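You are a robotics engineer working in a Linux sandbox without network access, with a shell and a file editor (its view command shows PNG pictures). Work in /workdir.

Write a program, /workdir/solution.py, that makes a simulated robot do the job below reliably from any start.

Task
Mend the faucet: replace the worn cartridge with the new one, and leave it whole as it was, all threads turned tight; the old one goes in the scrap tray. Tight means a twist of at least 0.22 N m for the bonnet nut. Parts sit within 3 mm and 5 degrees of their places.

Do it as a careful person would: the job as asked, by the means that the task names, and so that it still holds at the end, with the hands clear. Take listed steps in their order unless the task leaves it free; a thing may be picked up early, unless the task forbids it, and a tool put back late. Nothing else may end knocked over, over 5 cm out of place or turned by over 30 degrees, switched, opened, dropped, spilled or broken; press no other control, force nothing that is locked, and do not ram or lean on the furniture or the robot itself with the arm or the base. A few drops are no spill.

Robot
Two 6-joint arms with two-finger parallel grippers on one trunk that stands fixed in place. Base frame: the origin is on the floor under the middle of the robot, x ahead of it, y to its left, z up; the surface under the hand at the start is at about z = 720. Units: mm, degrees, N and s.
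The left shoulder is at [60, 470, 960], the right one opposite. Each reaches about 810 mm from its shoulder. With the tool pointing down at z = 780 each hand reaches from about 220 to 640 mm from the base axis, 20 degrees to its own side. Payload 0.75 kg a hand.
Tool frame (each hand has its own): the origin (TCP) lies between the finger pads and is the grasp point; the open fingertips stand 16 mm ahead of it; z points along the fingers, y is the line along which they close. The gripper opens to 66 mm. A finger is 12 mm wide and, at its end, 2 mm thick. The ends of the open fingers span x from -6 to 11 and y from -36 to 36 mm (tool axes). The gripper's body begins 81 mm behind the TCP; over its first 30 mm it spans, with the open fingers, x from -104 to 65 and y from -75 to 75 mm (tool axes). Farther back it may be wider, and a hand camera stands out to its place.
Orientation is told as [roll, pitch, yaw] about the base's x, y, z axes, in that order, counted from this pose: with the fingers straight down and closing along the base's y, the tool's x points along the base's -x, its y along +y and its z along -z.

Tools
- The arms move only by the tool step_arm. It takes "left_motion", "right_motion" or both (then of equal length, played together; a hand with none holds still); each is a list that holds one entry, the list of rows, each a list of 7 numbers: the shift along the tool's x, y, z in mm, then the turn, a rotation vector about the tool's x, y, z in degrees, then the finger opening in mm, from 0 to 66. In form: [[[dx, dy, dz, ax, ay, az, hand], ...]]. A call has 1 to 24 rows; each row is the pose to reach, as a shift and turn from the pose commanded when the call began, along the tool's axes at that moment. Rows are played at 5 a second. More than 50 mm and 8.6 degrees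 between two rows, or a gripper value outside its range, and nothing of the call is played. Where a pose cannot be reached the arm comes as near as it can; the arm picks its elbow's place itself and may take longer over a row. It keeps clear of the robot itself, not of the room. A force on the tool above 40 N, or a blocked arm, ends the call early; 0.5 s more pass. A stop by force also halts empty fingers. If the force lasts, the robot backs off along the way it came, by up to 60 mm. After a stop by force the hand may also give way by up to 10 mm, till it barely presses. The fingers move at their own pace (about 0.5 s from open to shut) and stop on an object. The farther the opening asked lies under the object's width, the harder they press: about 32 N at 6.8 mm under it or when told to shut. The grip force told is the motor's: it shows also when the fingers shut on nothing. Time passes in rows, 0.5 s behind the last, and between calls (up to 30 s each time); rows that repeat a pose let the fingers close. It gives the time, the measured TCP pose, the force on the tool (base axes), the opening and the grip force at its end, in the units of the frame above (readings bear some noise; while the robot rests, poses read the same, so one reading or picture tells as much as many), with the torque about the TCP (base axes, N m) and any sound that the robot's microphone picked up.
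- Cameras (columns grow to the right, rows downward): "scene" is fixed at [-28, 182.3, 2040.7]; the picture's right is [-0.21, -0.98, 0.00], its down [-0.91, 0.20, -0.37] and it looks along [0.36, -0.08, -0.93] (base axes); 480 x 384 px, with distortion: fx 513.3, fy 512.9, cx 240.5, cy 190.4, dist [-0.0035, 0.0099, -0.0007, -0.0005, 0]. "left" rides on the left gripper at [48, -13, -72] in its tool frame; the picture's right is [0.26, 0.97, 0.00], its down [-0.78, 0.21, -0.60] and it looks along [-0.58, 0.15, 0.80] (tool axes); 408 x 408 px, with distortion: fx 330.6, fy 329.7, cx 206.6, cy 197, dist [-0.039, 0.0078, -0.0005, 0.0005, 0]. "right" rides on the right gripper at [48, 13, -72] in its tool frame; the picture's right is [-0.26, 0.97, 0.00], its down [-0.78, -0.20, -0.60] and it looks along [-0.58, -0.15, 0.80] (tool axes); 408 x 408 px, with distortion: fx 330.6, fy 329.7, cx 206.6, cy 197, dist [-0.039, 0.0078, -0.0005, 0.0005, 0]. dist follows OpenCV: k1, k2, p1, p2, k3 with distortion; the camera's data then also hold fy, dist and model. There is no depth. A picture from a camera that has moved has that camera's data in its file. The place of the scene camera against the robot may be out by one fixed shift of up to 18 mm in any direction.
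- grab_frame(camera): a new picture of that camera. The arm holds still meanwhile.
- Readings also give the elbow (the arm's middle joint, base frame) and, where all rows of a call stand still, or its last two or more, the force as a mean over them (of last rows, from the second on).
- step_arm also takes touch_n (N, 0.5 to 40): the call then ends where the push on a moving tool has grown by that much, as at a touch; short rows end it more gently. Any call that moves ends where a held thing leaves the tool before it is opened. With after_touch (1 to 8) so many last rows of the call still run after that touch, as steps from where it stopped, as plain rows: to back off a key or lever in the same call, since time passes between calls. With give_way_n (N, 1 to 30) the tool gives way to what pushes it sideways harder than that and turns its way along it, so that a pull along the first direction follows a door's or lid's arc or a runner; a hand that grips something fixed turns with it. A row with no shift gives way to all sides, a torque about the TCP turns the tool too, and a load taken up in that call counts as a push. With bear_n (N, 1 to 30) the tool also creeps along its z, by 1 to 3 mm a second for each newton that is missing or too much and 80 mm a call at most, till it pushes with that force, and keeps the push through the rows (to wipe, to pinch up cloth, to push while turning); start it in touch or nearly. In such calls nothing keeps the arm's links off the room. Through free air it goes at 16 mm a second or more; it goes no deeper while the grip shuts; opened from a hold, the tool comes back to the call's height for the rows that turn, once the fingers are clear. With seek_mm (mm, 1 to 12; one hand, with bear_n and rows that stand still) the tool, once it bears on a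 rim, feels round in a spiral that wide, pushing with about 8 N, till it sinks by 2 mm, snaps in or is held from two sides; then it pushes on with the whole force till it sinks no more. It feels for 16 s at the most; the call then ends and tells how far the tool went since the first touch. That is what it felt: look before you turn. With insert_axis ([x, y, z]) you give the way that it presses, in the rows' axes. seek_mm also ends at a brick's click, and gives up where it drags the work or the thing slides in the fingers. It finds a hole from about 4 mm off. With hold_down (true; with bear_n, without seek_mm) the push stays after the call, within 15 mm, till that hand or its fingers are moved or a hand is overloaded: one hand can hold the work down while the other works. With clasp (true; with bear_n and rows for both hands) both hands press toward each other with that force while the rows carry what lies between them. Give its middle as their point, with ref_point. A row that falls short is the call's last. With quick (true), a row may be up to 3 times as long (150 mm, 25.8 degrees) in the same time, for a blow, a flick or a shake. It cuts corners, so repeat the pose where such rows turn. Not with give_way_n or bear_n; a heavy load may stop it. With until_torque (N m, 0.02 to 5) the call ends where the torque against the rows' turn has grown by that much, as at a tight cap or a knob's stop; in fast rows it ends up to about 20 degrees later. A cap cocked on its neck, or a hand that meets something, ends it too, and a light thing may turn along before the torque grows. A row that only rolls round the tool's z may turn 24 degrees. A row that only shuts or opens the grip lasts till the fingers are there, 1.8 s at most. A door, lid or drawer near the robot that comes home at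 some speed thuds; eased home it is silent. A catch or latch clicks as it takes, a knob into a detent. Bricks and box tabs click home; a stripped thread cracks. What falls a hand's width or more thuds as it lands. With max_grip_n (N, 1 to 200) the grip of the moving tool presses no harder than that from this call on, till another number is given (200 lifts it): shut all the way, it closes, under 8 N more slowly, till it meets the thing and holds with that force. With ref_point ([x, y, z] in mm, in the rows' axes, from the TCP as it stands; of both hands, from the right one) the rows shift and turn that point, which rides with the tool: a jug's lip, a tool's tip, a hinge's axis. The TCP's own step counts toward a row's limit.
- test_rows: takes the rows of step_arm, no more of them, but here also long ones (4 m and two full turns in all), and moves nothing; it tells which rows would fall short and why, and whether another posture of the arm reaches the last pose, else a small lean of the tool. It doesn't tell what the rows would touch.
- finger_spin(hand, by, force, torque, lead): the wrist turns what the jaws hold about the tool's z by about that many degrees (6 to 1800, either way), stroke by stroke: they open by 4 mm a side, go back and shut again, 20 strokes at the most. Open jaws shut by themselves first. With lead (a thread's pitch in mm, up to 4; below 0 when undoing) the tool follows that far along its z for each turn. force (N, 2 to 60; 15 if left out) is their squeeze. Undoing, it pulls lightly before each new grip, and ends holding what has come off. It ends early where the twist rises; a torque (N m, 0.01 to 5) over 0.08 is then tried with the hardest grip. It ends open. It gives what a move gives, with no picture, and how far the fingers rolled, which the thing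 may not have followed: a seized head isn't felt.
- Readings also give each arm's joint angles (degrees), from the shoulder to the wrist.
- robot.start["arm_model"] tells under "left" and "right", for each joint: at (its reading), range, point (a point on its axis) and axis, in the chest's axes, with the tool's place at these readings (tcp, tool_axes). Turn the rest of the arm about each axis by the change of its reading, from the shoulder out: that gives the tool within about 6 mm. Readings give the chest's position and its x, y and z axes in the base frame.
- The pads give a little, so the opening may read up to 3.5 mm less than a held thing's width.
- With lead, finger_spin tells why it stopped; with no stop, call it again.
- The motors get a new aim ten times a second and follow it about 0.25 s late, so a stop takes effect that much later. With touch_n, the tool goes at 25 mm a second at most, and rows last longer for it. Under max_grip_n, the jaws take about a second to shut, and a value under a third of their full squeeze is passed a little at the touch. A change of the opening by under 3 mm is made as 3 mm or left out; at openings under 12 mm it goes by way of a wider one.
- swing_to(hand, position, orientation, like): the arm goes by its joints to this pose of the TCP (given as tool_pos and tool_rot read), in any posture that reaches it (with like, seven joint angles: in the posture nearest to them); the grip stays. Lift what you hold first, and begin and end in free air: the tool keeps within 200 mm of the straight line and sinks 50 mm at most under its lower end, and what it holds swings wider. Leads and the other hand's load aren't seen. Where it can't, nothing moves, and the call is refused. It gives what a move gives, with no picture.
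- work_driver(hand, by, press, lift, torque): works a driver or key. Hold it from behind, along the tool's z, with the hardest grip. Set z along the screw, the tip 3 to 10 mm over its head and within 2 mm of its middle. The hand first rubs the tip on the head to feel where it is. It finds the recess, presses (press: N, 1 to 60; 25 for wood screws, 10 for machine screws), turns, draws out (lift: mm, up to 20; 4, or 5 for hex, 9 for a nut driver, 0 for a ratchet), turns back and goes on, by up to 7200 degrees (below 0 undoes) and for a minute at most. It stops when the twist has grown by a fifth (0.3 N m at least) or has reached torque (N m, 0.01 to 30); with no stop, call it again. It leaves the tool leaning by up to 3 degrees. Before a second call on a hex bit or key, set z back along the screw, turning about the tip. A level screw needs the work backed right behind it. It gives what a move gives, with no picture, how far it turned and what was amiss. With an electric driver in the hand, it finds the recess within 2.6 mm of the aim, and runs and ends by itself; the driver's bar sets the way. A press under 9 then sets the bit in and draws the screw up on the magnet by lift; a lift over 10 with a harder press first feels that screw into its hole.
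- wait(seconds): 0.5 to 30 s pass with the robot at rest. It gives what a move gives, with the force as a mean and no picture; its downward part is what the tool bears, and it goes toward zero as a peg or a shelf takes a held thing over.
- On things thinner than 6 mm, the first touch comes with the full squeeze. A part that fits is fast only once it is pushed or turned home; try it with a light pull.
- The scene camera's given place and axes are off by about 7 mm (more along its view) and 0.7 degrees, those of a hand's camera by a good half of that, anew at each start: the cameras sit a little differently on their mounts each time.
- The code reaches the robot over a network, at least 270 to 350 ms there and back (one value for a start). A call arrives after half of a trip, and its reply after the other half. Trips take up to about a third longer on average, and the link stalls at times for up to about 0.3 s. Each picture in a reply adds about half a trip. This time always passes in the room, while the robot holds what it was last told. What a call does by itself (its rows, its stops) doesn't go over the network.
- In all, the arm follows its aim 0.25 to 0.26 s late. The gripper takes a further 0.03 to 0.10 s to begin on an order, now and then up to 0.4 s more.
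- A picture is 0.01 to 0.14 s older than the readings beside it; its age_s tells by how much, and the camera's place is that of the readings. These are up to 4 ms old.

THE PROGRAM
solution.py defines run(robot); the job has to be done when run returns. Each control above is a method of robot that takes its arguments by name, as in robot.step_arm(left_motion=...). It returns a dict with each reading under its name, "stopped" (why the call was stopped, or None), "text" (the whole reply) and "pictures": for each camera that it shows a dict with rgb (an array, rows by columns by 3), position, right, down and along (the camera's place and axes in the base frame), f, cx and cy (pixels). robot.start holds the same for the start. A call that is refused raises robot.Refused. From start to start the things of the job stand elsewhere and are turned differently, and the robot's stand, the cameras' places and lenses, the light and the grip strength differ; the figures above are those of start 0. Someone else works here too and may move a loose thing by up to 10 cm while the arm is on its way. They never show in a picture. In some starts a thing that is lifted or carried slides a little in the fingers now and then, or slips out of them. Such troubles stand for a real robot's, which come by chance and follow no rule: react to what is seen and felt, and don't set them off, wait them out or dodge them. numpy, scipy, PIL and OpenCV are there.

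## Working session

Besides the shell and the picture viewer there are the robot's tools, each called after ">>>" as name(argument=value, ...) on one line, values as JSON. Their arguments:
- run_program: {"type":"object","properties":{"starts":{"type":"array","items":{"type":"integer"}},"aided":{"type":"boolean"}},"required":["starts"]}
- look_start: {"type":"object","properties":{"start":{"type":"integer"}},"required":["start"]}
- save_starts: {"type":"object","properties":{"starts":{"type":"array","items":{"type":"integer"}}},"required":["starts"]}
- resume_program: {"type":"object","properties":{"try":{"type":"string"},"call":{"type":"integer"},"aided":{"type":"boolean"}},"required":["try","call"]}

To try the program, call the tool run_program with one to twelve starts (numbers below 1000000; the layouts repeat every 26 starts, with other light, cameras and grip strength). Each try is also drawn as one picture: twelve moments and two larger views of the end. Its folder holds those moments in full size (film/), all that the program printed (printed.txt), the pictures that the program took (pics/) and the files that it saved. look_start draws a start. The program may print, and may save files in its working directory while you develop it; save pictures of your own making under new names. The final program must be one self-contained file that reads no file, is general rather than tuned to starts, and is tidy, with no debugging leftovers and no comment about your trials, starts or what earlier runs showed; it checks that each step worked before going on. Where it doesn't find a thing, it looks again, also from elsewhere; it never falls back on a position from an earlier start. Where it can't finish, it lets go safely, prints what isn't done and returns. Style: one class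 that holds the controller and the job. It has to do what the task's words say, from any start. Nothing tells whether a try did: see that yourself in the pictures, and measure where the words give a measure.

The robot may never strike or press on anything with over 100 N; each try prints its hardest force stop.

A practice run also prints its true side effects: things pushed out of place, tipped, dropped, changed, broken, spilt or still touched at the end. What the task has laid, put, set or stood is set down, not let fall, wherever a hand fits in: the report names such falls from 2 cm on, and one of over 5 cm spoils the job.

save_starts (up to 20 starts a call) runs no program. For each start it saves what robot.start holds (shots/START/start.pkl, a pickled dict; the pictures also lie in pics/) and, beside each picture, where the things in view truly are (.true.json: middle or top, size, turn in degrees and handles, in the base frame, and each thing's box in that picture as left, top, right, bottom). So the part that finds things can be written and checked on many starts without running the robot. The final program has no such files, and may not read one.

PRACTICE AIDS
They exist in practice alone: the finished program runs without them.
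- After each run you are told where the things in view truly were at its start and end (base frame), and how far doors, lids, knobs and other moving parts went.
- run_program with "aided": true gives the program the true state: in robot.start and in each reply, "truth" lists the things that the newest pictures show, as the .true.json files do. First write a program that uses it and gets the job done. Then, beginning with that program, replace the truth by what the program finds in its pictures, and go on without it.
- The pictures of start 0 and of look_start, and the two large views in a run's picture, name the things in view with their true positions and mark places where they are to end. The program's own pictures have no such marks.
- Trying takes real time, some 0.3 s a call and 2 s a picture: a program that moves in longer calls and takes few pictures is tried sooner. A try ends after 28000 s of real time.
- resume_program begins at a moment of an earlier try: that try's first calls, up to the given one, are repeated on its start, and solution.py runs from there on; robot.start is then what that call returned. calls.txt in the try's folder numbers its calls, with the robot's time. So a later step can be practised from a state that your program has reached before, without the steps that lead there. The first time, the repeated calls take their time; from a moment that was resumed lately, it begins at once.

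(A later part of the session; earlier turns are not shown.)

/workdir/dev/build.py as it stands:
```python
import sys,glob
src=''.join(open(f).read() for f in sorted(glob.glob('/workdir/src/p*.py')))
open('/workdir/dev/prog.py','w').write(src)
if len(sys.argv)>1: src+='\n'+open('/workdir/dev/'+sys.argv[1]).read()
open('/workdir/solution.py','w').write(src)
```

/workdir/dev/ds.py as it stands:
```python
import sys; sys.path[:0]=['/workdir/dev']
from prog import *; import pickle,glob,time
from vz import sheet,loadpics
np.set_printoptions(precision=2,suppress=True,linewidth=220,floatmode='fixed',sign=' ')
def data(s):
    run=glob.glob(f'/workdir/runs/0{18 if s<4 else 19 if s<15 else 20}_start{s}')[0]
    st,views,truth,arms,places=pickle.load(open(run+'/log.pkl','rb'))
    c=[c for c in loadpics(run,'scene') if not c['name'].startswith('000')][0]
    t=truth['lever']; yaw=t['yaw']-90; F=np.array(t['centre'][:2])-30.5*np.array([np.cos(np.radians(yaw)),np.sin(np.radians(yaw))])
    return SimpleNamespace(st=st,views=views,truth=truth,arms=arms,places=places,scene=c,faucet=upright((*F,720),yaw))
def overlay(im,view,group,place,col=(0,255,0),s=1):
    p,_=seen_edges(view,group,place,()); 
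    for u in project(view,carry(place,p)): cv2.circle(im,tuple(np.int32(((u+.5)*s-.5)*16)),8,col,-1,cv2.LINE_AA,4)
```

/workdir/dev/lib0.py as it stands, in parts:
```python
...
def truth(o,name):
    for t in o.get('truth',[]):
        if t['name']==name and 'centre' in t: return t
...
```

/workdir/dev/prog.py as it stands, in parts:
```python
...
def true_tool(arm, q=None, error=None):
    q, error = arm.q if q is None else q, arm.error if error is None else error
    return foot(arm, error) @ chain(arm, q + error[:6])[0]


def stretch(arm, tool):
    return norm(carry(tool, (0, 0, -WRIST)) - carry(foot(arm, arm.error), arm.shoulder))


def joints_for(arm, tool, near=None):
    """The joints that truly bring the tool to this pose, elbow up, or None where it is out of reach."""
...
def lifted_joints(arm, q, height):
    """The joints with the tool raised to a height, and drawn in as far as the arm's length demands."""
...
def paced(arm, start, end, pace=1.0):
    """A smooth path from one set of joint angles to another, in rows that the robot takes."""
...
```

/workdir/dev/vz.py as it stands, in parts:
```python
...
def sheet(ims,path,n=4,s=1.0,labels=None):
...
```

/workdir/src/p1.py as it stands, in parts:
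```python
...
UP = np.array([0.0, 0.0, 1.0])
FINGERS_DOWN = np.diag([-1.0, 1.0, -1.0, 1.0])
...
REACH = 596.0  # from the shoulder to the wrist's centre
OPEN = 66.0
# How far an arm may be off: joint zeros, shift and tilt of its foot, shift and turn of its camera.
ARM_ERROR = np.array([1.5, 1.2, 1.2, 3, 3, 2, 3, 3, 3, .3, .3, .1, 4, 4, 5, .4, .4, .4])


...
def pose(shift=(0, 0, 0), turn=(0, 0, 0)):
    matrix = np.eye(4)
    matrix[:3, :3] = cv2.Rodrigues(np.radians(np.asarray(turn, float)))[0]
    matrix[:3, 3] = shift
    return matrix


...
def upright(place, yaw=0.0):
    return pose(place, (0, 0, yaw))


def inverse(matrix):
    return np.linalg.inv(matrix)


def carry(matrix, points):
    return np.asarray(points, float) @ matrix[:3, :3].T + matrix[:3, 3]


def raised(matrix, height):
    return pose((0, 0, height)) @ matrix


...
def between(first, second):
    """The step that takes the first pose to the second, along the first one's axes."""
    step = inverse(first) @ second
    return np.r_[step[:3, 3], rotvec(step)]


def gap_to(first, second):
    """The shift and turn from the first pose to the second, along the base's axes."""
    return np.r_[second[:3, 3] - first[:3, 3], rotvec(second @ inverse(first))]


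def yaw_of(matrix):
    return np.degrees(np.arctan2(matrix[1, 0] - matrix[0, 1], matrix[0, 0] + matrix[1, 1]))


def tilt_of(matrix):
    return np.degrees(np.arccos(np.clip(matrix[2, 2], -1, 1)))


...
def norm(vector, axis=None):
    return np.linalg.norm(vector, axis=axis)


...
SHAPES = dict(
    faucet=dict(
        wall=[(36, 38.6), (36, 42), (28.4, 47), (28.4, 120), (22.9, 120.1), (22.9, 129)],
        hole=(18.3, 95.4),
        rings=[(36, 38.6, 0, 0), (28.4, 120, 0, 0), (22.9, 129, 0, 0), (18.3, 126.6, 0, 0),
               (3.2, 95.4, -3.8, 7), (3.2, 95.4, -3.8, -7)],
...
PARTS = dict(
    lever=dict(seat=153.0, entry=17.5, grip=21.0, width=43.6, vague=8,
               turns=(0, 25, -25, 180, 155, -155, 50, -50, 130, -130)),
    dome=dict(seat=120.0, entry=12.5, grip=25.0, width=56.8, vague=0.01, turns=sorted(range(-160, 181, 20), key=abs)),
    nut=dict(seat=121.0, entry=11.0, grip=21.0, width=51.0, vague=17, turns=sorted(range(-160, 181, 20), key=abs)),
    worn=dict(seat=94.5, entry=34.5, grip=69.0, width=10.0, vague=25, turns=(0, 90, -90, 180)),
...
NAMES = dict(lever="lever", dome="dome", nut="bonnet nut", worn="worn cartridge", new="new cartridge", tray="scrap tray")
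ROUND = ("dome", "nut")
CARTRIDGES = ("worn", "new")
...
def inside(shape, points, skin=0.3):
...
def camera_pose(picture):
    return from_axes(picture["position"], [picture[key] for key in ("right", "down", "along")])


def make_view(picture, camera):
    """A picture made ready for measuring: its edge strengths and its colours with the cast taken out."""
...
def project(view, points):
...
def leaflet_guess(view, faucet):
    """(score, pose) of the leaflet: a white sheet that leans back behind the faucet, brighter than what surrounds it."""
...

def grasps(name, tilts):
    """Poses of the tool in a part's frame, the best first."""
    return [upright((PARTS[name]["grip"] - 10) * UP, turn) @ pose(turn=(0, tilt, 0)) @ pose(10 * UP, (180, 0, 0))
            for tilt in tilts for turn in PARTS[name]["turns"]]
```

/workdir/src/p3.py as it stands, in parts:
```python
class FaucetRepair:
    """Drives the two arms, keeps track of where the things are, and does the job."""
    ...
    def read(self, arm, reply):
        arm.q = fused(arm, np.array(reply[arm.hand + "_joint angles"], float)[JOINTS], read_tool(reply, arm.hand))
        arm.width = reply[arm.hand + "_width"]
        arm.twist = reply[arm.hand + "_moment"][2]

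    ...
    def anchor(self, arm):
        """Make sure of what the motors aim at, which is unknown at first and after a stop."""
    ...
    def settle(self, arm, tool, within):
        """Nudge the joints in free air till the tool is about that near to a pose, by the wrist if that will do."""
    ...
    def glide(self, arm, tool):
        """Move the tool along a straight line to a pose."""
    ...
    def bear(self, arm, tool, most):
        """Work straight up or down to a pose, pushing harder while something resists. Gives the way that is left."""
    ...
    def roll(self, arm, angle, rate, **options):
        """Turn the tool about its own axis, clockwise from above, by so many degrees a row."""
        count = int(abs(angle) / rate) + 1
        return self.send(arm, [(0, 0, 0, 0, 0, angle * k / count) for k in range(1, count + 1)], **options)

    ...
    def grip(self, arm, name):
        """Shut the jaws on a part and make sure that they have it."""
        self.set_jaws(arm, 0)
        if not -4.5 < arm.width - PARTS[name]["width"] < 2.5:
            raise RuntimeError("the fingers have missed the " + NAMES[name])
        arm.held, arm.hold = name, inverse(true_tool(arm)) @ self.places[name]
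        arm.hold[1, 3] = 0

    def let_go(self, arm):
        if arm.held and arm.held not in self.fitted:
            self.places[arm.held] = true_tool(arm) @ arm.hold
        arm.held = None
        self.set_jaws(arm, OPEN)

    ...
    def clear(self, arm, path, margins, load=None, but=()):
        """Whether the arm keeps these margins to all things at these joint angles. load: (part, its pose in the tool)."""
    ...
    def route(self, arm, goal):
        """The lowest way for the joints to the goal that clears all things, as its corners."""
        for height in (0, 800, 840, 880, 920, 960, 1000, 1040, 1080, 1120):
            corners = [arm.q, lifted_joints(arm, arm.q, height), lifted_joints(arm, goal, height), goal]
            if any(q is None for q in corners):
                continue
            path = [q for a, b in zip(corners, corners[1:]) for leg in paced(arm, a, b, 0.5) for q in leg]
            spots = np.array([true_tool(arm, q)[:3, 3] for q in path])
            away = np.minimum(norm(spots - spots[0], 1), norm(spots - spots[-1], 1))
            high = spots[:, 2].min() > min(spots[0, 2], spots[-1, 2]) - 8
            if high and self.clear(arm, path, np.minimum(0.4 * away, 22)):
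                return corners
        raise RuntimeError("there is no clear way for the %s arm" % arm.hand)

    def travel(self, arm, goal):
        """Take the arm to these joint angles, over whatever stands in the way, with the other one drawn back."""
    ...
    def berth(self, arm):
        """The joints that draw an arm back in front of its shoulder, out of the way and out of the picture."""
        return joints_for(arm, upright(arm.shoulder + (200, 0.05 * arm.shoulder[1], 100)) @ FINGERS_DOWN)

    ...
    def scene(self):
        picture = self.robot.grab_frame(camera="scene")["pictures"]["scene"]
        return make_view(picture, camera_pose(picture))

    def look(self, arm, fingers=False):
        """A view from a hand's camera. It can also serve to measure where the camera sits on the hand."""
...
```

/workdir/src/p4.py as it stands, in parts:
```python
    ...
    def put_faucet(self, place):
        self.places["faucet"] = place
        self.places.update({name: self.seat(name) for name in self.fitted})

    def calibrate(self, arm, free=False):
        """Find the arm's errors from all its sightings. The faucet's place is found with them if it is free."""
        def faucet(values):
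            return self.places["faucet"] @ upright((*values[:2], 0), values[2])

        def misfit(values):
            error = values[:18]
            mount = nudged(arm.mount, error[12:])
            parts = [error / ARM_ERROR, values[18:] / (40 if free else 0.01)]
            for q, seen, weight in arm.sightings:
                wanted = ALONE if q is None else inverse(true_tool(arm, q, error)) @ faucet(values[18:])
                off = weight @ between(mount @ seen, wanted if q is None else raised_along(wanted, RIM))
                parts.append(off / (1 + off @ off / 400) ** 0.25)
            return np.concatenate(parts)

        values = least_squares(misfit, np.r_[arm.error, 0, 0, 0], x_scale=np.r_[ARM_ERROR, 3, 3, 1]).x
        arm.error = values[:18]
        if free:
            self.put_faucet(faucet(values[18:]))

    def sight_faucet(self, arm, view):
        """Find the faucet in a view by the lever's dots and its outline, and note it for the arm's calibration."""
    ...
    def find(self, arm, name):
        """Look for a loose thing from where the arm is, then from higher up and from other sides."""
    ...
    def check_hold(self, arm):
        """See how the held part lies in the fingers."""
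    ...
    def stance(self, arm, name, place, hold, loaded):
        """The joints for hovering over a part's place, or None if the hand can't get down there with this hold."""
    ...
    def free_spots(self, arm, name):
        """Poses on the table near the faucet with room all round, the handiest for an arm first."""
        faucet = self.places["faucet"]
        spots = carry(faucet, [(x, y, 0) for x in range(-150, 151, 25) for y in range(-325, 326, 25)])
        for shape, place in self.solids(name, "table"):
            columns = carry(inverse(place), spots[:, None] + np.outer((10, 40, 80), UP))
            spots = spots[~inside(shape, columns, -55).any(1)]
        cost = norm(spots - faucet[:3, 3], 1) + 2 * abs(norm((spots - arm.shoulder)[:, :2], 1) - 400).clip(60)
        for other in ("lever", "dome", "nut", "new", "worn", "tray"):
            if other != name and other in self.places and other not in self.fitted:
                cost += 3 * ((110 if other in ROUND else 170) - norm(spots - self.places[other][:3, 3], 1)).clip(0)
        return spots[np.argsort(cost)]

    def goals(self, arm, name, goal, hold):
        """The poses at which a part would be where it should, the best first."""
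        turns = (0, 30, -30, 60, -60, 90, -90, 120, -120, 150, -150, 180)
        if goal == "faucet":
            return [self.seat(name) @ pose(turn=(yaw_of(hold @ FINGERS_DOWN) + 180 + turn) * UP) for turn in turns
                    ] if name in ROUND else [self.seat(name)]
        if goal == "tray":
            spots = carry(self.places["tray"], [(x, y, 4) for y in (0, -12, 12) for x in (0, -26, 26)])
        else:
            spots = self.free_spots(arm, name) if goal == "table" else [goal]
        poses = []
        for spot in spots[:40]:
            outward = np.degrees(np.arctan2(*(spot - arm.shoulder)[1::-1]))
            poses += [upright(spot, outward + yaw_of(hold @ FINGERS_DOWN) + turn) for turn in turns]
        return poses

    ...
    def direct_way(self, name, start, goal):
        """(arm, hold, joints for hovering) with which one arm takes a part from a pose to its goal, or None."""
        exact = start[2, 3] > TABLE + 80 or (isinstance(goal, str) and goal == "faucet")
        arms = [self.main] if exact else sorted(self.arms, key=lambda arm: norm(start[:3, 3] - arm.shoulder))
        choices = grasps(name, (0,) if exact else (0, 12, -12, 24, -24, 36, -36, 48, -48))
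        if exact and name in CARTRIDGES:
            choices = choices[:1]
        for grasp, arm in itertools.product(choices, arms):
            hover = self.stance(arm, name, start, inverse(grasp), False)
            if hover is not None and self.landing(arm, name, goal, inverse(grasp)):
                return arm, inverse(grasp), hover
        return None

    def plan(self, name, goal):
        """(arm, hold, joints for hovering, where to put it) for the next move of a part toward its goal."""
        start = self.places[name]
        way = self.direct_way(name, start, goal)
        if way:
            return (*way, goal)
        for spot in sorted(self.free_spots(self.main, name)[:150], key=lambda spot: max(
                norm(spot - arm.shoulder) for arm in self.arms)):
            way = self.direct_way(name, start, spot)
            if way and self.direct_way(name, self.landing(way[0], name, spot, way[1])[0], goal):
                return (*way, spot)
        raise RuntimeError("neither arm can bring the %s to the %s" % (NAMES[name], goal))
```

```bash
cd /workdir; python - <<'E'
import re
p=open('src/p1.py').read()
p=p.replace("OPEN = 66.0\n","OPEN = 66.0\nRIM = 129.0  # height of the faucet's threaded rim over the table\nTIGHT = 0.36  # twist that the nut is turned to, N m\n")
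open('src/p1.py','w').write(p)
p=open('src/p4.py').read()
p=p.replace("wanted if q is None else raised_along(wanted, RIM))","wanted)")
p=p.replace("return self.places[\"faucet\"] @ upright((*values[:2], 0), values[2])","return self.places[\"faucet\"] @ upright((*values[:2], RIM), values[2])")
p=p.replace("self.put_faucet(faucet(values[18:]))","self.put_faucet(raised(faucet(values[18:]), -RIM))")
p=p.replace("yaw_of(hold @ FINGERS_DOWN)","yaw_of(FINGERS_DOWN @ hold)")
p=p.replace('''        """(arm, hold, joints for hovering) with which one arm takes a part from a pose to its goal, or None."""
''','''        """(arm, tool pose, joints for hovering) with which one arm takes a part from a pose to its goal, or None."""
        if name in ROUND:
            start = upright(start[:3, 3], yaw_of(self.places["faucet"]))
''')
p=p.replace("return arm, inverse(grasp), hover","return arm, start @ grasp, hover")
p=p.replace("(arm, hold, joints for hovering, where to put it)","(arm, tool pose, joints for hovering, where to put it)")
p=p.replace("self.landing(way[0], name, spot, way[1])[0], goal)","self.landing(way[0], name, spot, inverse(way[1]) @ start)[0], goal)")
open('src/p4.py','w').write(p)
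p=open('src/p3.py').read()
p=p.replace("for height in (0, 800, 840, 880, 920, 960, 1000, 1040, 1080, 1120):",
"near = norm(gap_to(true_tool(arm), true_tool(arm, goal))[:2]) < 40\n        for height in (0,) * near + (890, 930, 970, 1010, 1050, 1090, 1130):")
p=p.replace("(0,) * near","(0,) * int(near)")
open('src/p3.py','w').write(p)
E
cat > src/p5.py <<'E'

    # ------------------------------------------------------------ handling

    def resight(self, arm):
        """Add a look at the faucet from where the arm is to its calibration."""
        if self.sight_faucet(arm, self.look(arm, fingers=not arm.held)) is not None:
            self.calibrate(arm, arm is self.main)

    def reach(self, arm, tool):
        """Bring the hand straight down to a pose."""
        self.glide(arm, raised(tool, 22))
        self.settle(arm, raised(tool, 22), 2)
        self.glide(arm, tool)
        self.settle(arm, tool, 1)

    def rise(self, arm, height):
        """Take the hand straight up, as far as the arm's length allows."""
        self.anchor(arm)
        for way in range(height, 0, -5):
            tool = raised(true_tool(arm), way)
            if joints_for(arm, tool, arm.q) is not None:
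                self.glide(arm, tool)
                return

    def approach(self, name, goal):
        """Hover over a part with the arm and turn of the hand that suit its goal, wherever it is by now."""
        for _ in range(6):
            arm, tool, hover, target = self.plan(name, goal)
            self.travel(arm, hover)
            expected = self.places[name]
            if name in self.fitted:
                self.resight(arm)
            else:
                self.find(arm, name)
            gap = gap_to(expected, self.places[name]) * (1, 1, 1, 1, 1, name not in ROUND)
            if norm(gap) < 6 and abs(arm.q - hover).max() < 3:
                return arm, pose(self.places[name][:3, 3], gap[3:]) @ pose(-expected[:3, 3]) @ tool, target
        raise RuntimeError("the %s does not stay where it is seen" % NAMES[name])

    def pick(self, name, goal):
        """Take a part off the faucet or the table. Gives the arm and where it is to put the part."""
        arm, tool, target = self.approach(name, goal)
        if name == "nut" and name in self.fitted:
            self.unscrew(arm, tool)
        else:
            self.reach(arm, tool)
            self.grip(arm, name)
        if name in self.fitted:
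            if self.bear(arm, raised(tool, PARTS[name]["entry"] + 4), 30) > 5:
                raise RuntimeError("the %s does not come off" % NAMES[name])
            self.fitted.remove(name)
            self.anchor(arm)
            self.glide(arm, raised(tool, max(PARTS[name]["entry"] + 12, 182 - PARTS[name]["seat"] if name != "worn" else 0)))
        else:
            self.rise(arm, 30)
        self.check_hold(arm)
        return arm, target

    def hover_for(self, arm, goal):
        """Carry the held part to above its goal. Gives the pose that it is to have."""
        landing = self.landing(arm, arm.held, goal, arm.hold)
        if landing is None:
            raise RuntimeError("the %s can't be put in place as it is held" % NAMES[arm.held])
        self.travel(arm, landing[1])
        return landing[0]

    def put(self, arm, goal):
        """Set the held part down on the table or in the tray."""
        name, place = arm.held, self.hover_for(arm, goal)
        if goal == "tray":
            self.find(arm, "tray")
            place = self.hover_for(arm, goal)
        self.check_hold(arm)
        tool = place @ inverse(arm.hold)
        self.glide(arm, raised(tool, 6))
        self.bear(arm, raised(tool, -8), 3)
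        self.let_go(arm)
        self.rise(arm, 50)
        self.find(arm, name)

    def enter(self, arm, tool, entry):
        """Feel for the opening with light pecks, each a little to another side. Tells whether the part is in."""
        for ring, angle in [(0, 0)] + [(ring, angle) for ring in (1.2, 2.4) for angle in (0, 120, 240, 60, 180, 300)]:
            aside = pose(carry(upright((0, 0, 0), angle), (ring, 0, 0))) @ tool
            self.glide(arm, raised(aside, entry + 5))
            self.settle(arm, raised(aside, entry + 5), 0.6)
            if self.bear(arm, raised(aside, entry - 8), 4) < 3.5:
                return True
        return False

    def fit(self, arm):
        """Put the held part on its seat in the faucet."""
        name = arm.held
        place = self.hover_for(arm, "faucet")
        self.check_hold(arm)
        tool = place @ inverse(arm.hold)
        if not self.enter(arm, tool, PARTS[name]["entry"]):
            raise RuntimeError("the %s does not find its way in" % NAMES[name])
        self.bear(arm, raised(tool, -3), 3 if name == "nut" else 28)
        self.fitted.append(name)
        self.places[name] = place
        self.let_go(arm)
        if name == "nut":
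            self.tighten(arm, upright(place[:3, 3], yaw_of(tool @ FINGERS_DOWN)) @ pose(PARTS[name]["grip"] * UP) @ FINGERS_DOWN)
        self.rise(arm, 45)

    # ------------------------------------------------------------ the nut

    def sweep(self, arm, tool):
        """How far the hand can roll from a pose round the nut, back and clockwise."""
        q, ends = joints_for(arm, tool, arm.q), []
        for way in (-1, 1):
            angle, step = 0, np.eye(6)[5] * np.sign(arm.axes[5] @ arm.home[:3, 2])
            while abs((q + step * (angle + 10 * way))[5]) < 160 and self.clear(
                    arm, [q + step * (angle + 10 * way)], 10, but=("faucet", *self.fitted)):
                angle += 10 * way
            ends.append(angle)
        return ends

    def regrip(self, arm, tool, angle):
        """Let go of the nut, roll the open hand to an angle, and take the nut again."""
        if arm.held:
            self.let_go(arm)
        rolled = tool @ pose(turn=angle * UP)
        q = joints_for(arm, tool, arm.q if abs(between(true_tool(arm), tool)[5]) < 90 else None)
        self.roll(arm, (q[5] - arm.q[5]) * np.sign(arm.axes[5] @ arm.home[:3, 2]) + angle, 20)
        self.settle(arm, rolled, 1)
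        self.grip(arm, "nut")

    def unscrew(self, arm, tool):
        """Turn the nut back stroke by stroke till it is off its thread; end holding it."""
        self.reach(arm, tool)
        back, forth = self.sweep(arm, tool)
        turned = 0
        while turned < 1260:
            self.regrip(arm, raised(tool, min(4.5, turned / 240)), forth)
            stroke = min(forth - back, 330)
            self.roll(arm, -stroke, 14)
            turned += stroke
        self.regrip(arm, raised(tool, 4.5), 0)

    def tighten(self, arm, tool):
        """Turn the nut down stroke by stroke till it is tight."""
        back, forth = self.sweep(arm, tool)
        turned = 0
        while turned < 2200:
            self.regrip(arm, raised(tool, max(0, 4.5 - turned / 240)), back)
            for _ in range(int((forth - back) / 70)):
                whole = self.roll(arm, 70, 3, until_torque=0.12)
                turned += 70
                if not whole:
                    self.let_go(arm)
                    return

    # ------------------------------------------------------------ the job

    def bring(self, name, goal):
        """Get a part to its goal, by way of the table where one grip won't do."""
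        for _ in range(6):
            arm, target = self.pick(name, goal)
            if target == "faucet":
                self.fit(arm)
            else:
                self.put(arm, target)
            if target == goal:
                return
E
python - <<'E'
p=open('/workdir/src/p4.py').read()
p=p.replace('(isinstance(goal, str) and goal == "faucet")','goal == "faucet"')
p=p.replace('''        for spot in sorted(self.free_spots(self.main, name)[:150], key=lambda spot: max(
                norm(spot - arm.shoulder) for arm in self.arms)):''','''        for spot in sorted(map(tuple, self.free_spots(self.main, name)[:150]), key=lambda spot: max(
                norm(spot - arm.shoulder) for arm in self.arms)):''')
open('/workdir/src/p4.py','w').write(p)
E
cat > dev/tp.py <<'E'
# offline planning test on all layouts
from ds import *
class R: pass
for s in (map(int,sys.argv[1:]) if len(sys.argv)>1 else range(26)):
    d=data(s); r=R(); r.start=d.st; J=FaucetRepair(r)
    for a,b in zip(J.arms,d.arms): a.error=b.error; a.q=J.berth(a)
    J.put_faucet(d.faucet); J.main=min(J.arms,key=lambda a:norm(a.shoulder-d.faucet[:3,3]))
    v=make_view(d.scene,camera_pose(d.scene)); J.places['leaflet']=leaflet_guess(v,d.faucet)[1]
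    J.places['tray']=upright((*d.truth['tray']['centre'][:2],720),d.truth['tray']['yaw'])
    t=d.truth['new']; J.places['new']=upright((*t['centre'][:2],720),t['yaw']+90)
    out=[]; t0=time.time()
    try:
      for name,goal in [("lever","table"),("dome","table"),("nut","table"),("worn","tray"),("new","faucet"),("nut","faucet"),("dome","faucet"),("lever","faucet")]:
        for k in range(4):
            arm,tool,hover,target=J.plan(name,goal); hold=inverse(tool)@J.places[name]
            place,h2=J.landing(arm,name,target,hold)
            arm.q=hover
            if name in J.fitted: J.fitted.remove(name)
            arm.held,arm.hold=name,hold
            J.route(arm,h2); arm.held=None; arm.q=h2
            J.places[name]=place
            if target=='faucet': J.fitted.append(name)
            out.append('%s/%s%s%s'%(name,arm.hand[0],'' if tilt_of(tool@FINGERS_DOWN)<1 else '~%d'%round(tilt_of(tool@FINGERS_DOWN)),'' if target=='faucet' else np.int32(carry(inverse(d.faucet),place[:3,3])[:2])))
            if target==goal: break
    except RuntimeError as e: out.append('FAIL '+str(e))
    print(s,'%.1fs'%(time.time()-t0),*out,flush=True)
E
python dev/build.py; cd dev; timeout 570 python tp.py
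```

```text
0 0.4s FAIL there is no clear way for the left arm
1 0.4s FAIL there is no clear way for the left arm
2 2.2s lever/l[150 -24] dome/l[ 124 -200] nut/l[   0 -225] worn/l[ 150  150] worn/r[   9  290] new/l~12[ 150  150] new/l nut/l dome/l~12[ 150  150] dome/l lever/l
3 0.4s FAIL there is no clear way for the left arm
4 3.3s lever/l[ -25 -200] dome/l[ 124 -225] nut/l[-100 -325] worn/l[ 150  100] worn/r[   9  290] new/l nut/l dome/l lever/l
5 4.7s lever/r[ 125  150] dome/r[-125  200] nut/r[-150  325] worn/r[   9  290] new/r nut/r dome/r lever/r
6 0.5s FAIL there is no clear way for the left arm
7 6.6s lever/l[ -25 -200] dome/l[ 124 -225] nut/l[-100 -325] worn/l[ 150   50] worn/r[   9  290] new/r[ 150   50] new/l nut/l dome/l lever/l
8 6.6s lever/l[ -25 -200] dome/l[ 124 -225] nut/l[-100 -325] worn/l[ 150   50] worn/r[ -8 155] new/r[ 150   50] new/l nut/l dome/l lever/l
9 5.7s lever/l[ -25 -200] dome/l[ 124 -225] nut/l[-100 -325] worn/l[ 150   50] worn/r[-48 142] new/r[ 150   50] new/l nut/l dome/l lever/l
10 0.5s FAIL there is no clear way for the left arm
11 0.5s FAIL there is no clear way for the left arm
12 1.4s lever/l[ -25 -200] dome/l[ 149 -200] nut/l[  75 -325] worn/l[ 150  100] worn/r[  15  189] new/l nut/l dome/l lever/l
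13 1.2s lever/l[ -75 -150] dome/l[-150   75] nut/l[ 150  100] worn/l[  50  150] worn/r~24[ 101  258] new/l nut/l dome/l lever/l
14 2.2s lever/l[ 150    0] dome/l[ 149 -175] nut/l[   0 -225] worn/l[ 125  150] worn/r[   9  290] new/r[ 150  150] new/l nut/l dome/l lever/l
15 1.6s lever/l[150 -75] dome/l[ -49 -175] FAIL there is no clear way for the left arm
16 0.5s FAIL there is no clear way for the left arm
17 6.5s lever/l[ -25 -200] dome/l[ 124 -225] nut/l[-100 -325] worn/l[ 150   50] worn/r[ 106  203] new/r~24[ 150   50] new/l nut/l dome/l lever/l
18 0.5s FAIL there is no clear way for the left arm
19 0.5s FAIL there is no clear way for the left arm
20 0.4s FAIL there is no clear way for the left arm
21 3.0s lever/l[ 150    0] dome/l[ 149 -175] nut/l[   0 -225] worn/l[ -50 -150] worn/l~24[  28  181] new/r[ 150  175] new/l nut/l dome/l lever/l
22 9.2s lever/l[ -25 -200] dome/l[ 124 -225] nut/l[-100 -325] worn/l[ 150   50] worn/r[ 115  183] FAIL neither arm can bring the new cartridge to the faucet
23 0.4s FAIL there is no clear way for the left arm
24 0.4s FAIL there is no clear way for the left arm
25 1.2s lever/l[150 -75] dome/l[   0 -225] nut/l[ 124 -250] worn/l[ 150  175] worn/r[   9  290] new/l nut/l dome/l lever/l
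```

```bash
cd /workdir/dev; cat > t2.py <<'E'
from ds import *
class R: pass
s=int(sys.argv[1])
d=data(s); r=R(); r.start=d.st; J=FaucetRepair(r)
for a,b in zip(J.arms,d.arms): a.error=b.error; a.q=J.berth(a)
J.put_faucet(d.faucet); J.main=min(J.arms,key=lambda a:norm(a.shoulder-d.faucet[:3,3]))
v=make_view(d.scene,camera_pose(d.scene)); J.places['leaflet']=leaflet_guess(v,d.faucet)[1]
J.places['tray']=upright((*d.truth['tray']['centre'][:2],720),d.truth['tray']['yaw'])
t=d.truth['new']; J.places['new']=upright((*t['centre'][:2],720),t['yaw']+90)
name,goal='lever','table'
arm,tool,hover,target=J.plan(name,goal); hold=inverse(tool)@J.places[name]
place,h2=J.landing(arm,name,target,hold); print(d.faucet[:3,3],place[:3,3],hover,h2)
arm.q=hover; J.fitted.remove(name); arm.held,arm.hold=name,hold
for height in (890, 930, 970, 1010, 1050, 1090, 1130):
    corners = [arm.q, lifted_joints(arm, arm.q, height), lifted_joints(arm, h2, height), h2]
    if any(q is None for q in corners): print(height,'none',corners); continue
    path = [q for a, b in zip(corners, corners[1:]) for leg in paced(arm, a, b, 0.5) for q in leg]
    spots = np.array([true_tool(arm, q)[:3, 3] for q in path])
    away = np.minimum(norm(spots - spots[0], 1), norm(spots - spots[-1], 1))
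    m=np.minimum(.4*away,22)
    for n in J.places:
        bad=[i for i,q in enumerate(path) if not J.clear(arm,[q],m[i],but=tuple(k for k in J.places if k!=n))]
        if bad: print(height,n,len(path),bad,spots[bad[0]],m[bad[0]])
E
python t2.py 0; python t2.py 6; for s in $(seq 0 25); do python - <<E
from ds import *
d=data($s); F=d.faucet
print($s,F[:2,3],'%.0f'%yaw_of(F),'new',d.truth['new']['centre'][:2],d.truth['new']['yaw'],'tray',d.truth['tray']['centre'][:2], 'shoulder',d.arms[0].shoulder,d.arms[1].shoulder)
E
done
```

```text
[ 402.57  119.57  720.00] [ 331.86  260.99  720.00] [ 45.60  28.94  74.33   0.78  77.91  89.89] [  37.52   18.85  122.15    0.87   40.21   89.09]
890 faucet 27 [22, 23] [ 334.73  258.76  839.77] 19.5618223442608
890 worn 27 [6, 7, 8, 9] [ 394.56  146.44  919.65] 11.351833176825357
890 dome 27 [9] [ 379.83  182.27  912.31] 22.0
930 faucet 28 [23, 24] [ 336.97  257.03  837.38] 18.732139338603083
970 faucet 33 [27, 28] [ 340.06  254.64  845.81] 22.0
1010 faucet 39 [33, 34] [ 341.49  253.54  835.66] 18.51827047220373
1050 faucet 48 [42, 43, 44] [ 346.59  249.61  849.56] 22.0
1090 faucet 57 [51, 52, 53] [ 349.54  247.34  847.34] 22.0
1130 faucet 58 [52, 53] [ 350.22  246.82  837.27] 20.701112620391257
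[ 402.57  119.57  720.00] [ 331.86  260.99  720.00] [ 45.57  29.02  73.89   0.73  74.45  88.52] [  37.53   18.94  121.71    0.89   36.75   87.61]
890 faucet 27 [22, 23] [ 334.72  258.75  839.77] 19.561800261145073
890 worn 27 [6, 7, 8, 9] [ 394.55  146.44  919.66] 11.349606196233914
890 dome 27 [9] [ 379.82  182.25  912.32] 22.0
930 faucet 28 [23, 24] [ 336.96  257.01  837.38] 18.73216856037284
970 faucet 33 [27, 28] [ 340.04  254.62  845.81] 22.0
1010 faucet 39 [33, 34] [ 341.47  253.52  835.67] 18.51852031541631
1050 faucet 48 [42, 43, 44] [ 346.56  249.58  849.56] 22.0
1090 faucet 57 [51, 52, 53] [ 349.52  247.31  847.35] 22.0
1130 faucet 58 [52, 53] [ 350.19  246.79  837.27] 20.70184624503215
0 [ 402.57  119.57] -135 new [472.0, 15.0] 68.0 tray [529.0, -123.0] shoulder [  60.09  469.99  960.10] [  59.91 -470.01  960.10]
1 [ 402.57  119.57] -135 new [480.0, 8.0] -52.0 tray [513.0, -130.0] shoulder [  59.99  469.89  960.00] [  59.81 -470.11  960.00]
2 [ 519.50  150.00] -180 new [474.0, 20.0] 44.0 tray [510.0, -140.0] shoulder [  59.90  469.90  960.10] [  59.90 -470.10  960.10]
3 [ 402.57  119.57] -135 new [335.0, -27.0] -76.0 tray [542.0, -99.0] shoulder [  60.00  469.70  960.00] [  60.00 -470.30  960.00]
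4 [ 419.50   50.00] -180 new [295.0, 37.0] 145.0 tray [410.0, -240.0] shoulder [  59.90  469.90  960.10] [  59.90 -470.10  960.10]
5 [419.50 -50.00] -180 new [395.0, -177.0] 148.0 tray [410.0, -340.0] shoulder [  60.00  470.10  960.10] [  60.00 -469.90  960.10]
6 [ 402.57  119.57] -135 new [462.0, -9.0] -175.0 tray [502.0, -139.0] shoulder [  60.19  470.09  960.10] [  60.01 -469.91  960.10]
7 [ 419.50   50.00] -180 new [459.0, -122.0] -148.0 tray [410.0, -240.0] shoulder [  59.80  470.00  960.00] [  59.80 -470.00  960.00]
8 [ 419.50   50.00] -180 new [348.0, -219.0] -145.0 tray [428.0, -105.0] shoulder [  60.10  469.90  960.10] [  60.10 -470.10  960.10]
9 [ 419.50   50.00] -180 new [329.0, -97.0] -73.0 tray [468.0, -92.0] shoulder [  60.00  469.90  960.00] [  60.00 -470.10  960.00]
10 [ 402.57  119.57] -135 new [454.0, 21.0] -160.0 tray [601.0, -92.0] shoulder [  60.20  470.00  960.00] [  60.20 -470.00  960.00]
11 [ 402.57  119.57] -135 new [264.0, 71.0] -70.0 tray [601.0, -92.0] shoulder [  59.99  469.99  959.90] [  59.81 -470.01  959.90]
12 [ 469.50  100.00] -180 new [330.0, 126.0] -162.0 tray [454.0, -89.0] shoulder [  60.10  470.20  960.20] [  60.10 -469.80  960.20]
13 [ 402.57  190.57] -135 new [281.0, 122.0] 164.0 tray [514.0, -64.0] shoulder [  60.10  470.10  960.00] [  60.10 -469.90  960.00]
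14 [ 519.50  150.00] -180 new [352.0, -69.0] -129.0 tray [510.0, -140.0] shoulder [  60.00  469.90  959.90] [  60.00 -470.10  959.90]
15 [ 473.57  190.57] -135 new [428.0, 8.0] -117.0 tray [576.0, -49.0] shoulder [  60.20  470.10  960.10] [  60.20 -469.90  960.10]
16 [ 402.57  119.57] -135 new [578.0, 89.0] -58.0 tray [601.0, -92.0] shoulder [  60.00  470.20  960.00] [  60.00 -469.80  960.00]
17 [ 419.50   50.00] -180 new [529.0, -51.0] -147.0 tray [313.0, -153.0] shoulder [  60.10  470.00  960.00] [  60.10 -470.00  960.00]
18 [ 402.57  119.57] -135 new [417.0, -48.0] -73.0 tray [601.0, -92.0] shoulder [  60.09  469.99  960.00] [  59.91 -470.01  960.00]
19 [ 402.57  119.57] -135 new [307.0, -8.0] 52.0 tray [480.0, -78.0] shoulder [  60.00  470.00  960.00] [  60.00 -470.00  960.00]
20 [ 402.57  119.57] -135 new [350.0, 32.0] 79.0 tray [601.0, -92.0] shoulder [  60.00  470.10  960.20] [  60.00 -469.90  960.20]
21 [ 519.50  150.00] -180 new [348.0, -58.0] -48.0 tray [491.0, -31.0] shoulder [  59.90  469.90  960.10] [  59.90 -470.10  960.10]
22 [ 419.50   50.00] -180 new [547.0, 65.0] -45.0 tray [304.0, -133.0] shoulder [  60.00  470.00  960.00] [  60.00 -470.00  960.00]
23 [ 473.57  119.57] -135 new [454.0, -36.0] 39.0 tray [573.0, -115.0] shoulder [  59.90  469.90  960.10] [  59.90 -470.10  960.10]
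24 [ 402.57  119.57] -135 new [503.0, 22.0] 110.0 tray [601.0, -92.0] shoulder [  59.90  469.90  960.10] [  59.90 -470.10  960.10]
25 [ 519.50  150.00] -180 new [413.0, 52.0] 25.0 tray [510.0, -140.0] shoulder [  60.00  470.10  959.90] [  60.00 -469.90  959.90]
```

```bash
cd /workdir; python - <<'E'
p=open('src/p3.py').read()
old=p[p.index("            away = np.minimum(norm(spots"):p.index("                return corners")]
new='''            gaps = [spots - end for end in (spots[0], spots[-1])]
            margins = np.min([np.minimum(0.4 * abs(gap[:, 2]), 6) + 0.3 * norm(gap[:, :2], 1) for gap in gaps], 0)
            if spots[:, 2].min() > min(spots[0, 2], spots[-1, 2]) - 8 and self.clear(arm, path, margins.clip(0, 22)):
'''
p=p.replace(old,new)
open('src/p3.py','w').write(p)
E
python dev/build.py; cd dev; cat > t3.py <<'E'
from ds import *
class R: pass
s=int(sys.argv[1])
d=data(s); r=R(); r.start=d.st; J=FaucetRepair(r)
for a,b in zip(J.arms,d.arms): a.error=b.error; a.q=J.berth(a)
J.fitted=[]
J.put_faucet(d.faucet); J.main=min(J.arms,key=lambda a:norm(a.shoulder-d.faucet[:3,3]))
v=make_view(d.scene,camera_pose(d.scene)); J.places['leaflet']=leaflet_guess(v,d.faucet)[1]; print(J.places['leaflet'][:3,3])
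J.places['tray']=upright((*d.truth['tray']['centre'][:2],720),d.truth['tray']['yaw'])
t=d.truth['new']; J.places['new']=upright((*t['centre'][:2],720),t['yaw']+90)
for arm in J.arms:
  for tilt in range(-60,61,6):
    for turn,g in zip((0,90,-90,180),grasps('new',[tilt])):
        tool=J.places['new']@g; q=joints_for(arm,tool)
        if q is None: continue
        hov=joints_for(arm,raised(tool,50),q) is not None
        res={n:max([m for m in range(-30,30,2) if J.clear(arm,[q],m,but=tuple(k for k in J.places if k!=n))],default=-99) for n in ('faucet','leaflet','tray','trunk')}
        print(arm.hand,tilt,turn,'%.0f'%stretch(arm,tool),hov,res)
E
python t3.py 22
```

```text
[685.50 -62.00 720.00]
left -60 -90 459 True {'faucet': -10, 'leaflet': 28, 'tray': 28, 'trunk': 28}
left -36 -90 511 True {'faucet': -12, 'leaflet': 28, 'tray': 28, 'trunk': 28}
left 18 90 569 True {'faucet': 2, 'leaflet': 28, 'tray': 28, 'trunk': 28}
left 24 90 549 True {'faucet': 2, 'leaflet': 28, 'tray': 28, 'trunk': 28}
left 30 90 529 True {'faucet': -2, 'leaflet': 28, 'tray': 28, 'trunk': 28}
left 36 90 511 True {'faucet': -4, 'leaflet': 28, 'tray': 28, 'trunk': 28}
left 60 90 459 True {'faucet': -8, 'leaflet': 28, 'tray': 28, 'trunk': 28}
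```

```bash
cd /workdir; python - <<'E'
p=open('src/p1.py').read()
i=p.index("def grasps(name, tilts):")
p=p[:i]+'''def grasps(name, exact):
    """Poses of the tool in a part's frame, the best first. Exact work takes those from straight above."""
    part = PARTS[name]
    tilts = (0,) if exact else (0, 10, -10, 18, -18, 26, -26, 36, -36, 48, -48)
    shifts = ((0, 0),) if exact or name not in CARTRIDGES else ((0, 0), (9, 0), (9, 7), (9, -7))
    turns = part["turns"][:1] if exact and name in CARTRIDGES else part["turns"]
    return [upright((part["grip"] + lift - 10) * UP, turn) @ pose(turn=(lean, tilt, 0)) @ pose(10 * UP, (180, 0, 0))
            for lift, lean in shifts for tilt in tilts for turn in turns]
'''
open('src/p1.py','w').write(p)
p=open('src/p4.py').read()
old=p[p.index("        choices = grasps("):p.index("            hover = self.stance(arm, name, start, inverse(grasp), False)")]
p=p.replace(old,"        for grasp, arm in itertools.product(grasps(name, exact), arms):\n")
p=p.replace('''        for other in ("lever", "dome", "nut", "new", "worn", "tray"):''','''        cost += 60 * inside(SHAPES["faucet"], carry(inverse(faucet), spots + 80 * UP), -85)
        cost += 2 * (340 - spots[:, 0]).clip(0)
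        for other in ("lever", "dome", "nut", "new", "worn", "tray"):''')
open('src/p4.py','w').write(p)
E
python dev/build.py; cd dev; timeout 570 python tp.py
```

```text
0 16.7s lever/l[-125 -175] dome/l[-150  -50] nut/l[ 149    0] FAIL neither arm can bring the worn cartridge to the tray
1 6.7s lever/l[-125 -175] dome/l[-150    0] nut/l[ 149    0] worn/l[ -25 -150] worn/l~48[  87  230] new/l~10[ -25 -150] new/l nut/l dome/l lever/l
2 0.8s lever/l[150 -24] dome/l[  99 -225] nut/l[   0 -275] worn/l[ 150  150] worn/r[   9  290] new/l~10[ 150  150] new/l nut/l dome/l lever/l
3 1.3s lever/l[-125 -175] dome/l[-150    0] nut/l[ -50 -150] worn/l[149 -25] worn/r[  74  231] new/l nut/l dome/l lever/l
4 1.5s lever/l[ -25 -200] dome/l[-100 -325] nut/l[  50 -325] worn/l[ 150  100] worn/r[   9  290] new/l nut/l dome/l lever/l
5 3.3s lever/r[-125  200] dome/r[ 125  175] nut/r[-150  325] worn/r[   9  290] new/r nut/r dome/r lever/r
6 18.3s lever/l[-125 -175] dome/l[-150    0] nut/l[ 149    0] FAIL neither arm can bring the worn cartridge to the tray
7 4.2s lever/l[ -25 -200] dome/l[-100 -325] nut/l[  50 -325] worn/l[ 150   50] worn/r[   9  290] new/r[ 150   50] new/l nut/l dome/l lever/l
8 4.0s lever/l[ -25 -200] dome/l[-100 -325] nut/l[  50 -325] worn/l[ 150   50] worn/r[ -8 155] new/r[ 150   50] new/l nut/l dome/l lever/l
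9 3.5s lever/l[ -25 -200] dome/l[-100 -325] nut/l[  50 -325] worn/l[ 150   50] worn/r[-48 142] new/r[ 150   50] new/l nut/l dome/l lever/l
10 17.8s lever/l[-125 -175] dome/l[-150    0] nut/l[ 149    0] FAIL neither arm can bring the worn cartridge to the tray
11 2.2s lever/l[-125 -175] dome/l[-150    0] nut/l[ -50 -150] worn/l[ 149   25] worn/r~26[   9  289] new/l nut/l dome/l lever/l
12 0.9s lever/l[ -25 -200] dome/l[ 124 -225] nut/l[  75 -325] worn/l[ 150  100] worn/r[  15  189] new/l nut/l dome/l lever/l
13 1.6s lever/l[-100 -174] dome/l[-150   75] nut/l[ 150  100] worn/l[  50  150] worn/r~26[ 101  258] new/l nut/l dome/l lever/l
14 1.1s lever/l[ 150    0] dome/l[  99 -225] nut/l[   0 -275] worn/l[ 125  150] worn/r[   9  290] new/r[ 150  150] new/l nut/l dome/l lever/l
15 1.5s lever/l[ -49 -175] dome/l[150 -75] nut/l[-150 -300] worn/l[ 149   25] worn/r~18[ 122  238] new/l~10[ 149   75] new/l nut/l dome/l lever/l
16 3.5s lever/l[ -75 -150] dome/l[ 149    0] nut/l[-150 -250] FAIL neither arm can bring the worn cartridge to the tray
17 4.5s lever/l[ -25 -200] dome/l[-100 -325] nut/l[  50 -325] worn/l[ 150   50] worn/r[ 106  203] new/r~18[ 150   50] new/l nut/l dome/l lever/l
18 2.6s lever/l[-125 -175] dome/l[-150  -25] nut/l[ -50 -150] worn/l[ 149   25] worn/r~18[   9  289] new/r[ 149   25] new/l nut/l dome/l lever/l
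19 1.5s lever/l[-125 -175] dome/l[-150    0] nut/l[ -50 -150] worn/l[149 -75] worn/r[  84  194] new/l nut/l dome/l lever/l
20 2.9s lever/l[-125 -175] dome/l[ -50 -150] nut/l[-150 -250] worn/l[149 -50] worn/r~26[   9  289] new/l[ 149   25] new/l nut/l dome/l lever/l
21 1.6s lever/l[ 150    0] dome/l[  99 -225] nut/l[   0 -275] worn/l[ 149 -150] worn/l~18[  54  183] new/r[ 150  175] new/l nut/l dome/l lever/l
22 3.8s lever/l[ -25 -200] dome/l[-100 -325] nut/l[  50 -325] worn/l[ 150   50] worn/r[ 115  183] new/l~19[ 150   50] new/l nut/l dome/l lever/l
23 49.9s lever/l[ -50 -174] dome/l[150 -75] nut/l[-150  -49] FAIL neither arm can bring the worn cartridge to the tray
24 15.4s lever/l[-125 -175] dome/l[ 149    0] nut/l[-150  -75] FAIL neither arm can bring the worn cartridge to the tray
25 0.9s lever/l[150 -75] dome/l[  49 -250] nut/l[ -50 -175] worn/l[ 150  175] worn/r[   9  290] new/l nut/l dome/l lever/l
```

```bash
cd /workdir/dev; cat > t4.py <<'E'
from ds import *
ims=[]
for s in (0,4,5,15,23,25):
    d=data(s); v=make_view(d.scene,camera_pose(d.scene)); im=cv2.resize(d.scene['rgb'],None,fx=1.3,fy=1.3,interpolation=cv2.INTER_CUBIC)
    for x in range(-200,251,50):
        for y in range(-500,501,50):
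            p=carry(d.faucet,(x,y,0)); u=project(v,p)*1.3
            rl,rr=[norm((p-a.shoulder)[:2]) for a in d.arms]
            col=(0,255,0) if rl<595 and rr<595 else (255,255,0) if min(rl,rr)<595 else (255,0,0)
            cv2.circle(im,tuple(np.int32(u)),2 if x and y else 3,col,-1)
    ims.append(im)
sheet(ims,'/workdir/v/t.png',3,1,[0,4,5,15,23,25])
E
python t4.py
```

```text
(no output)
```

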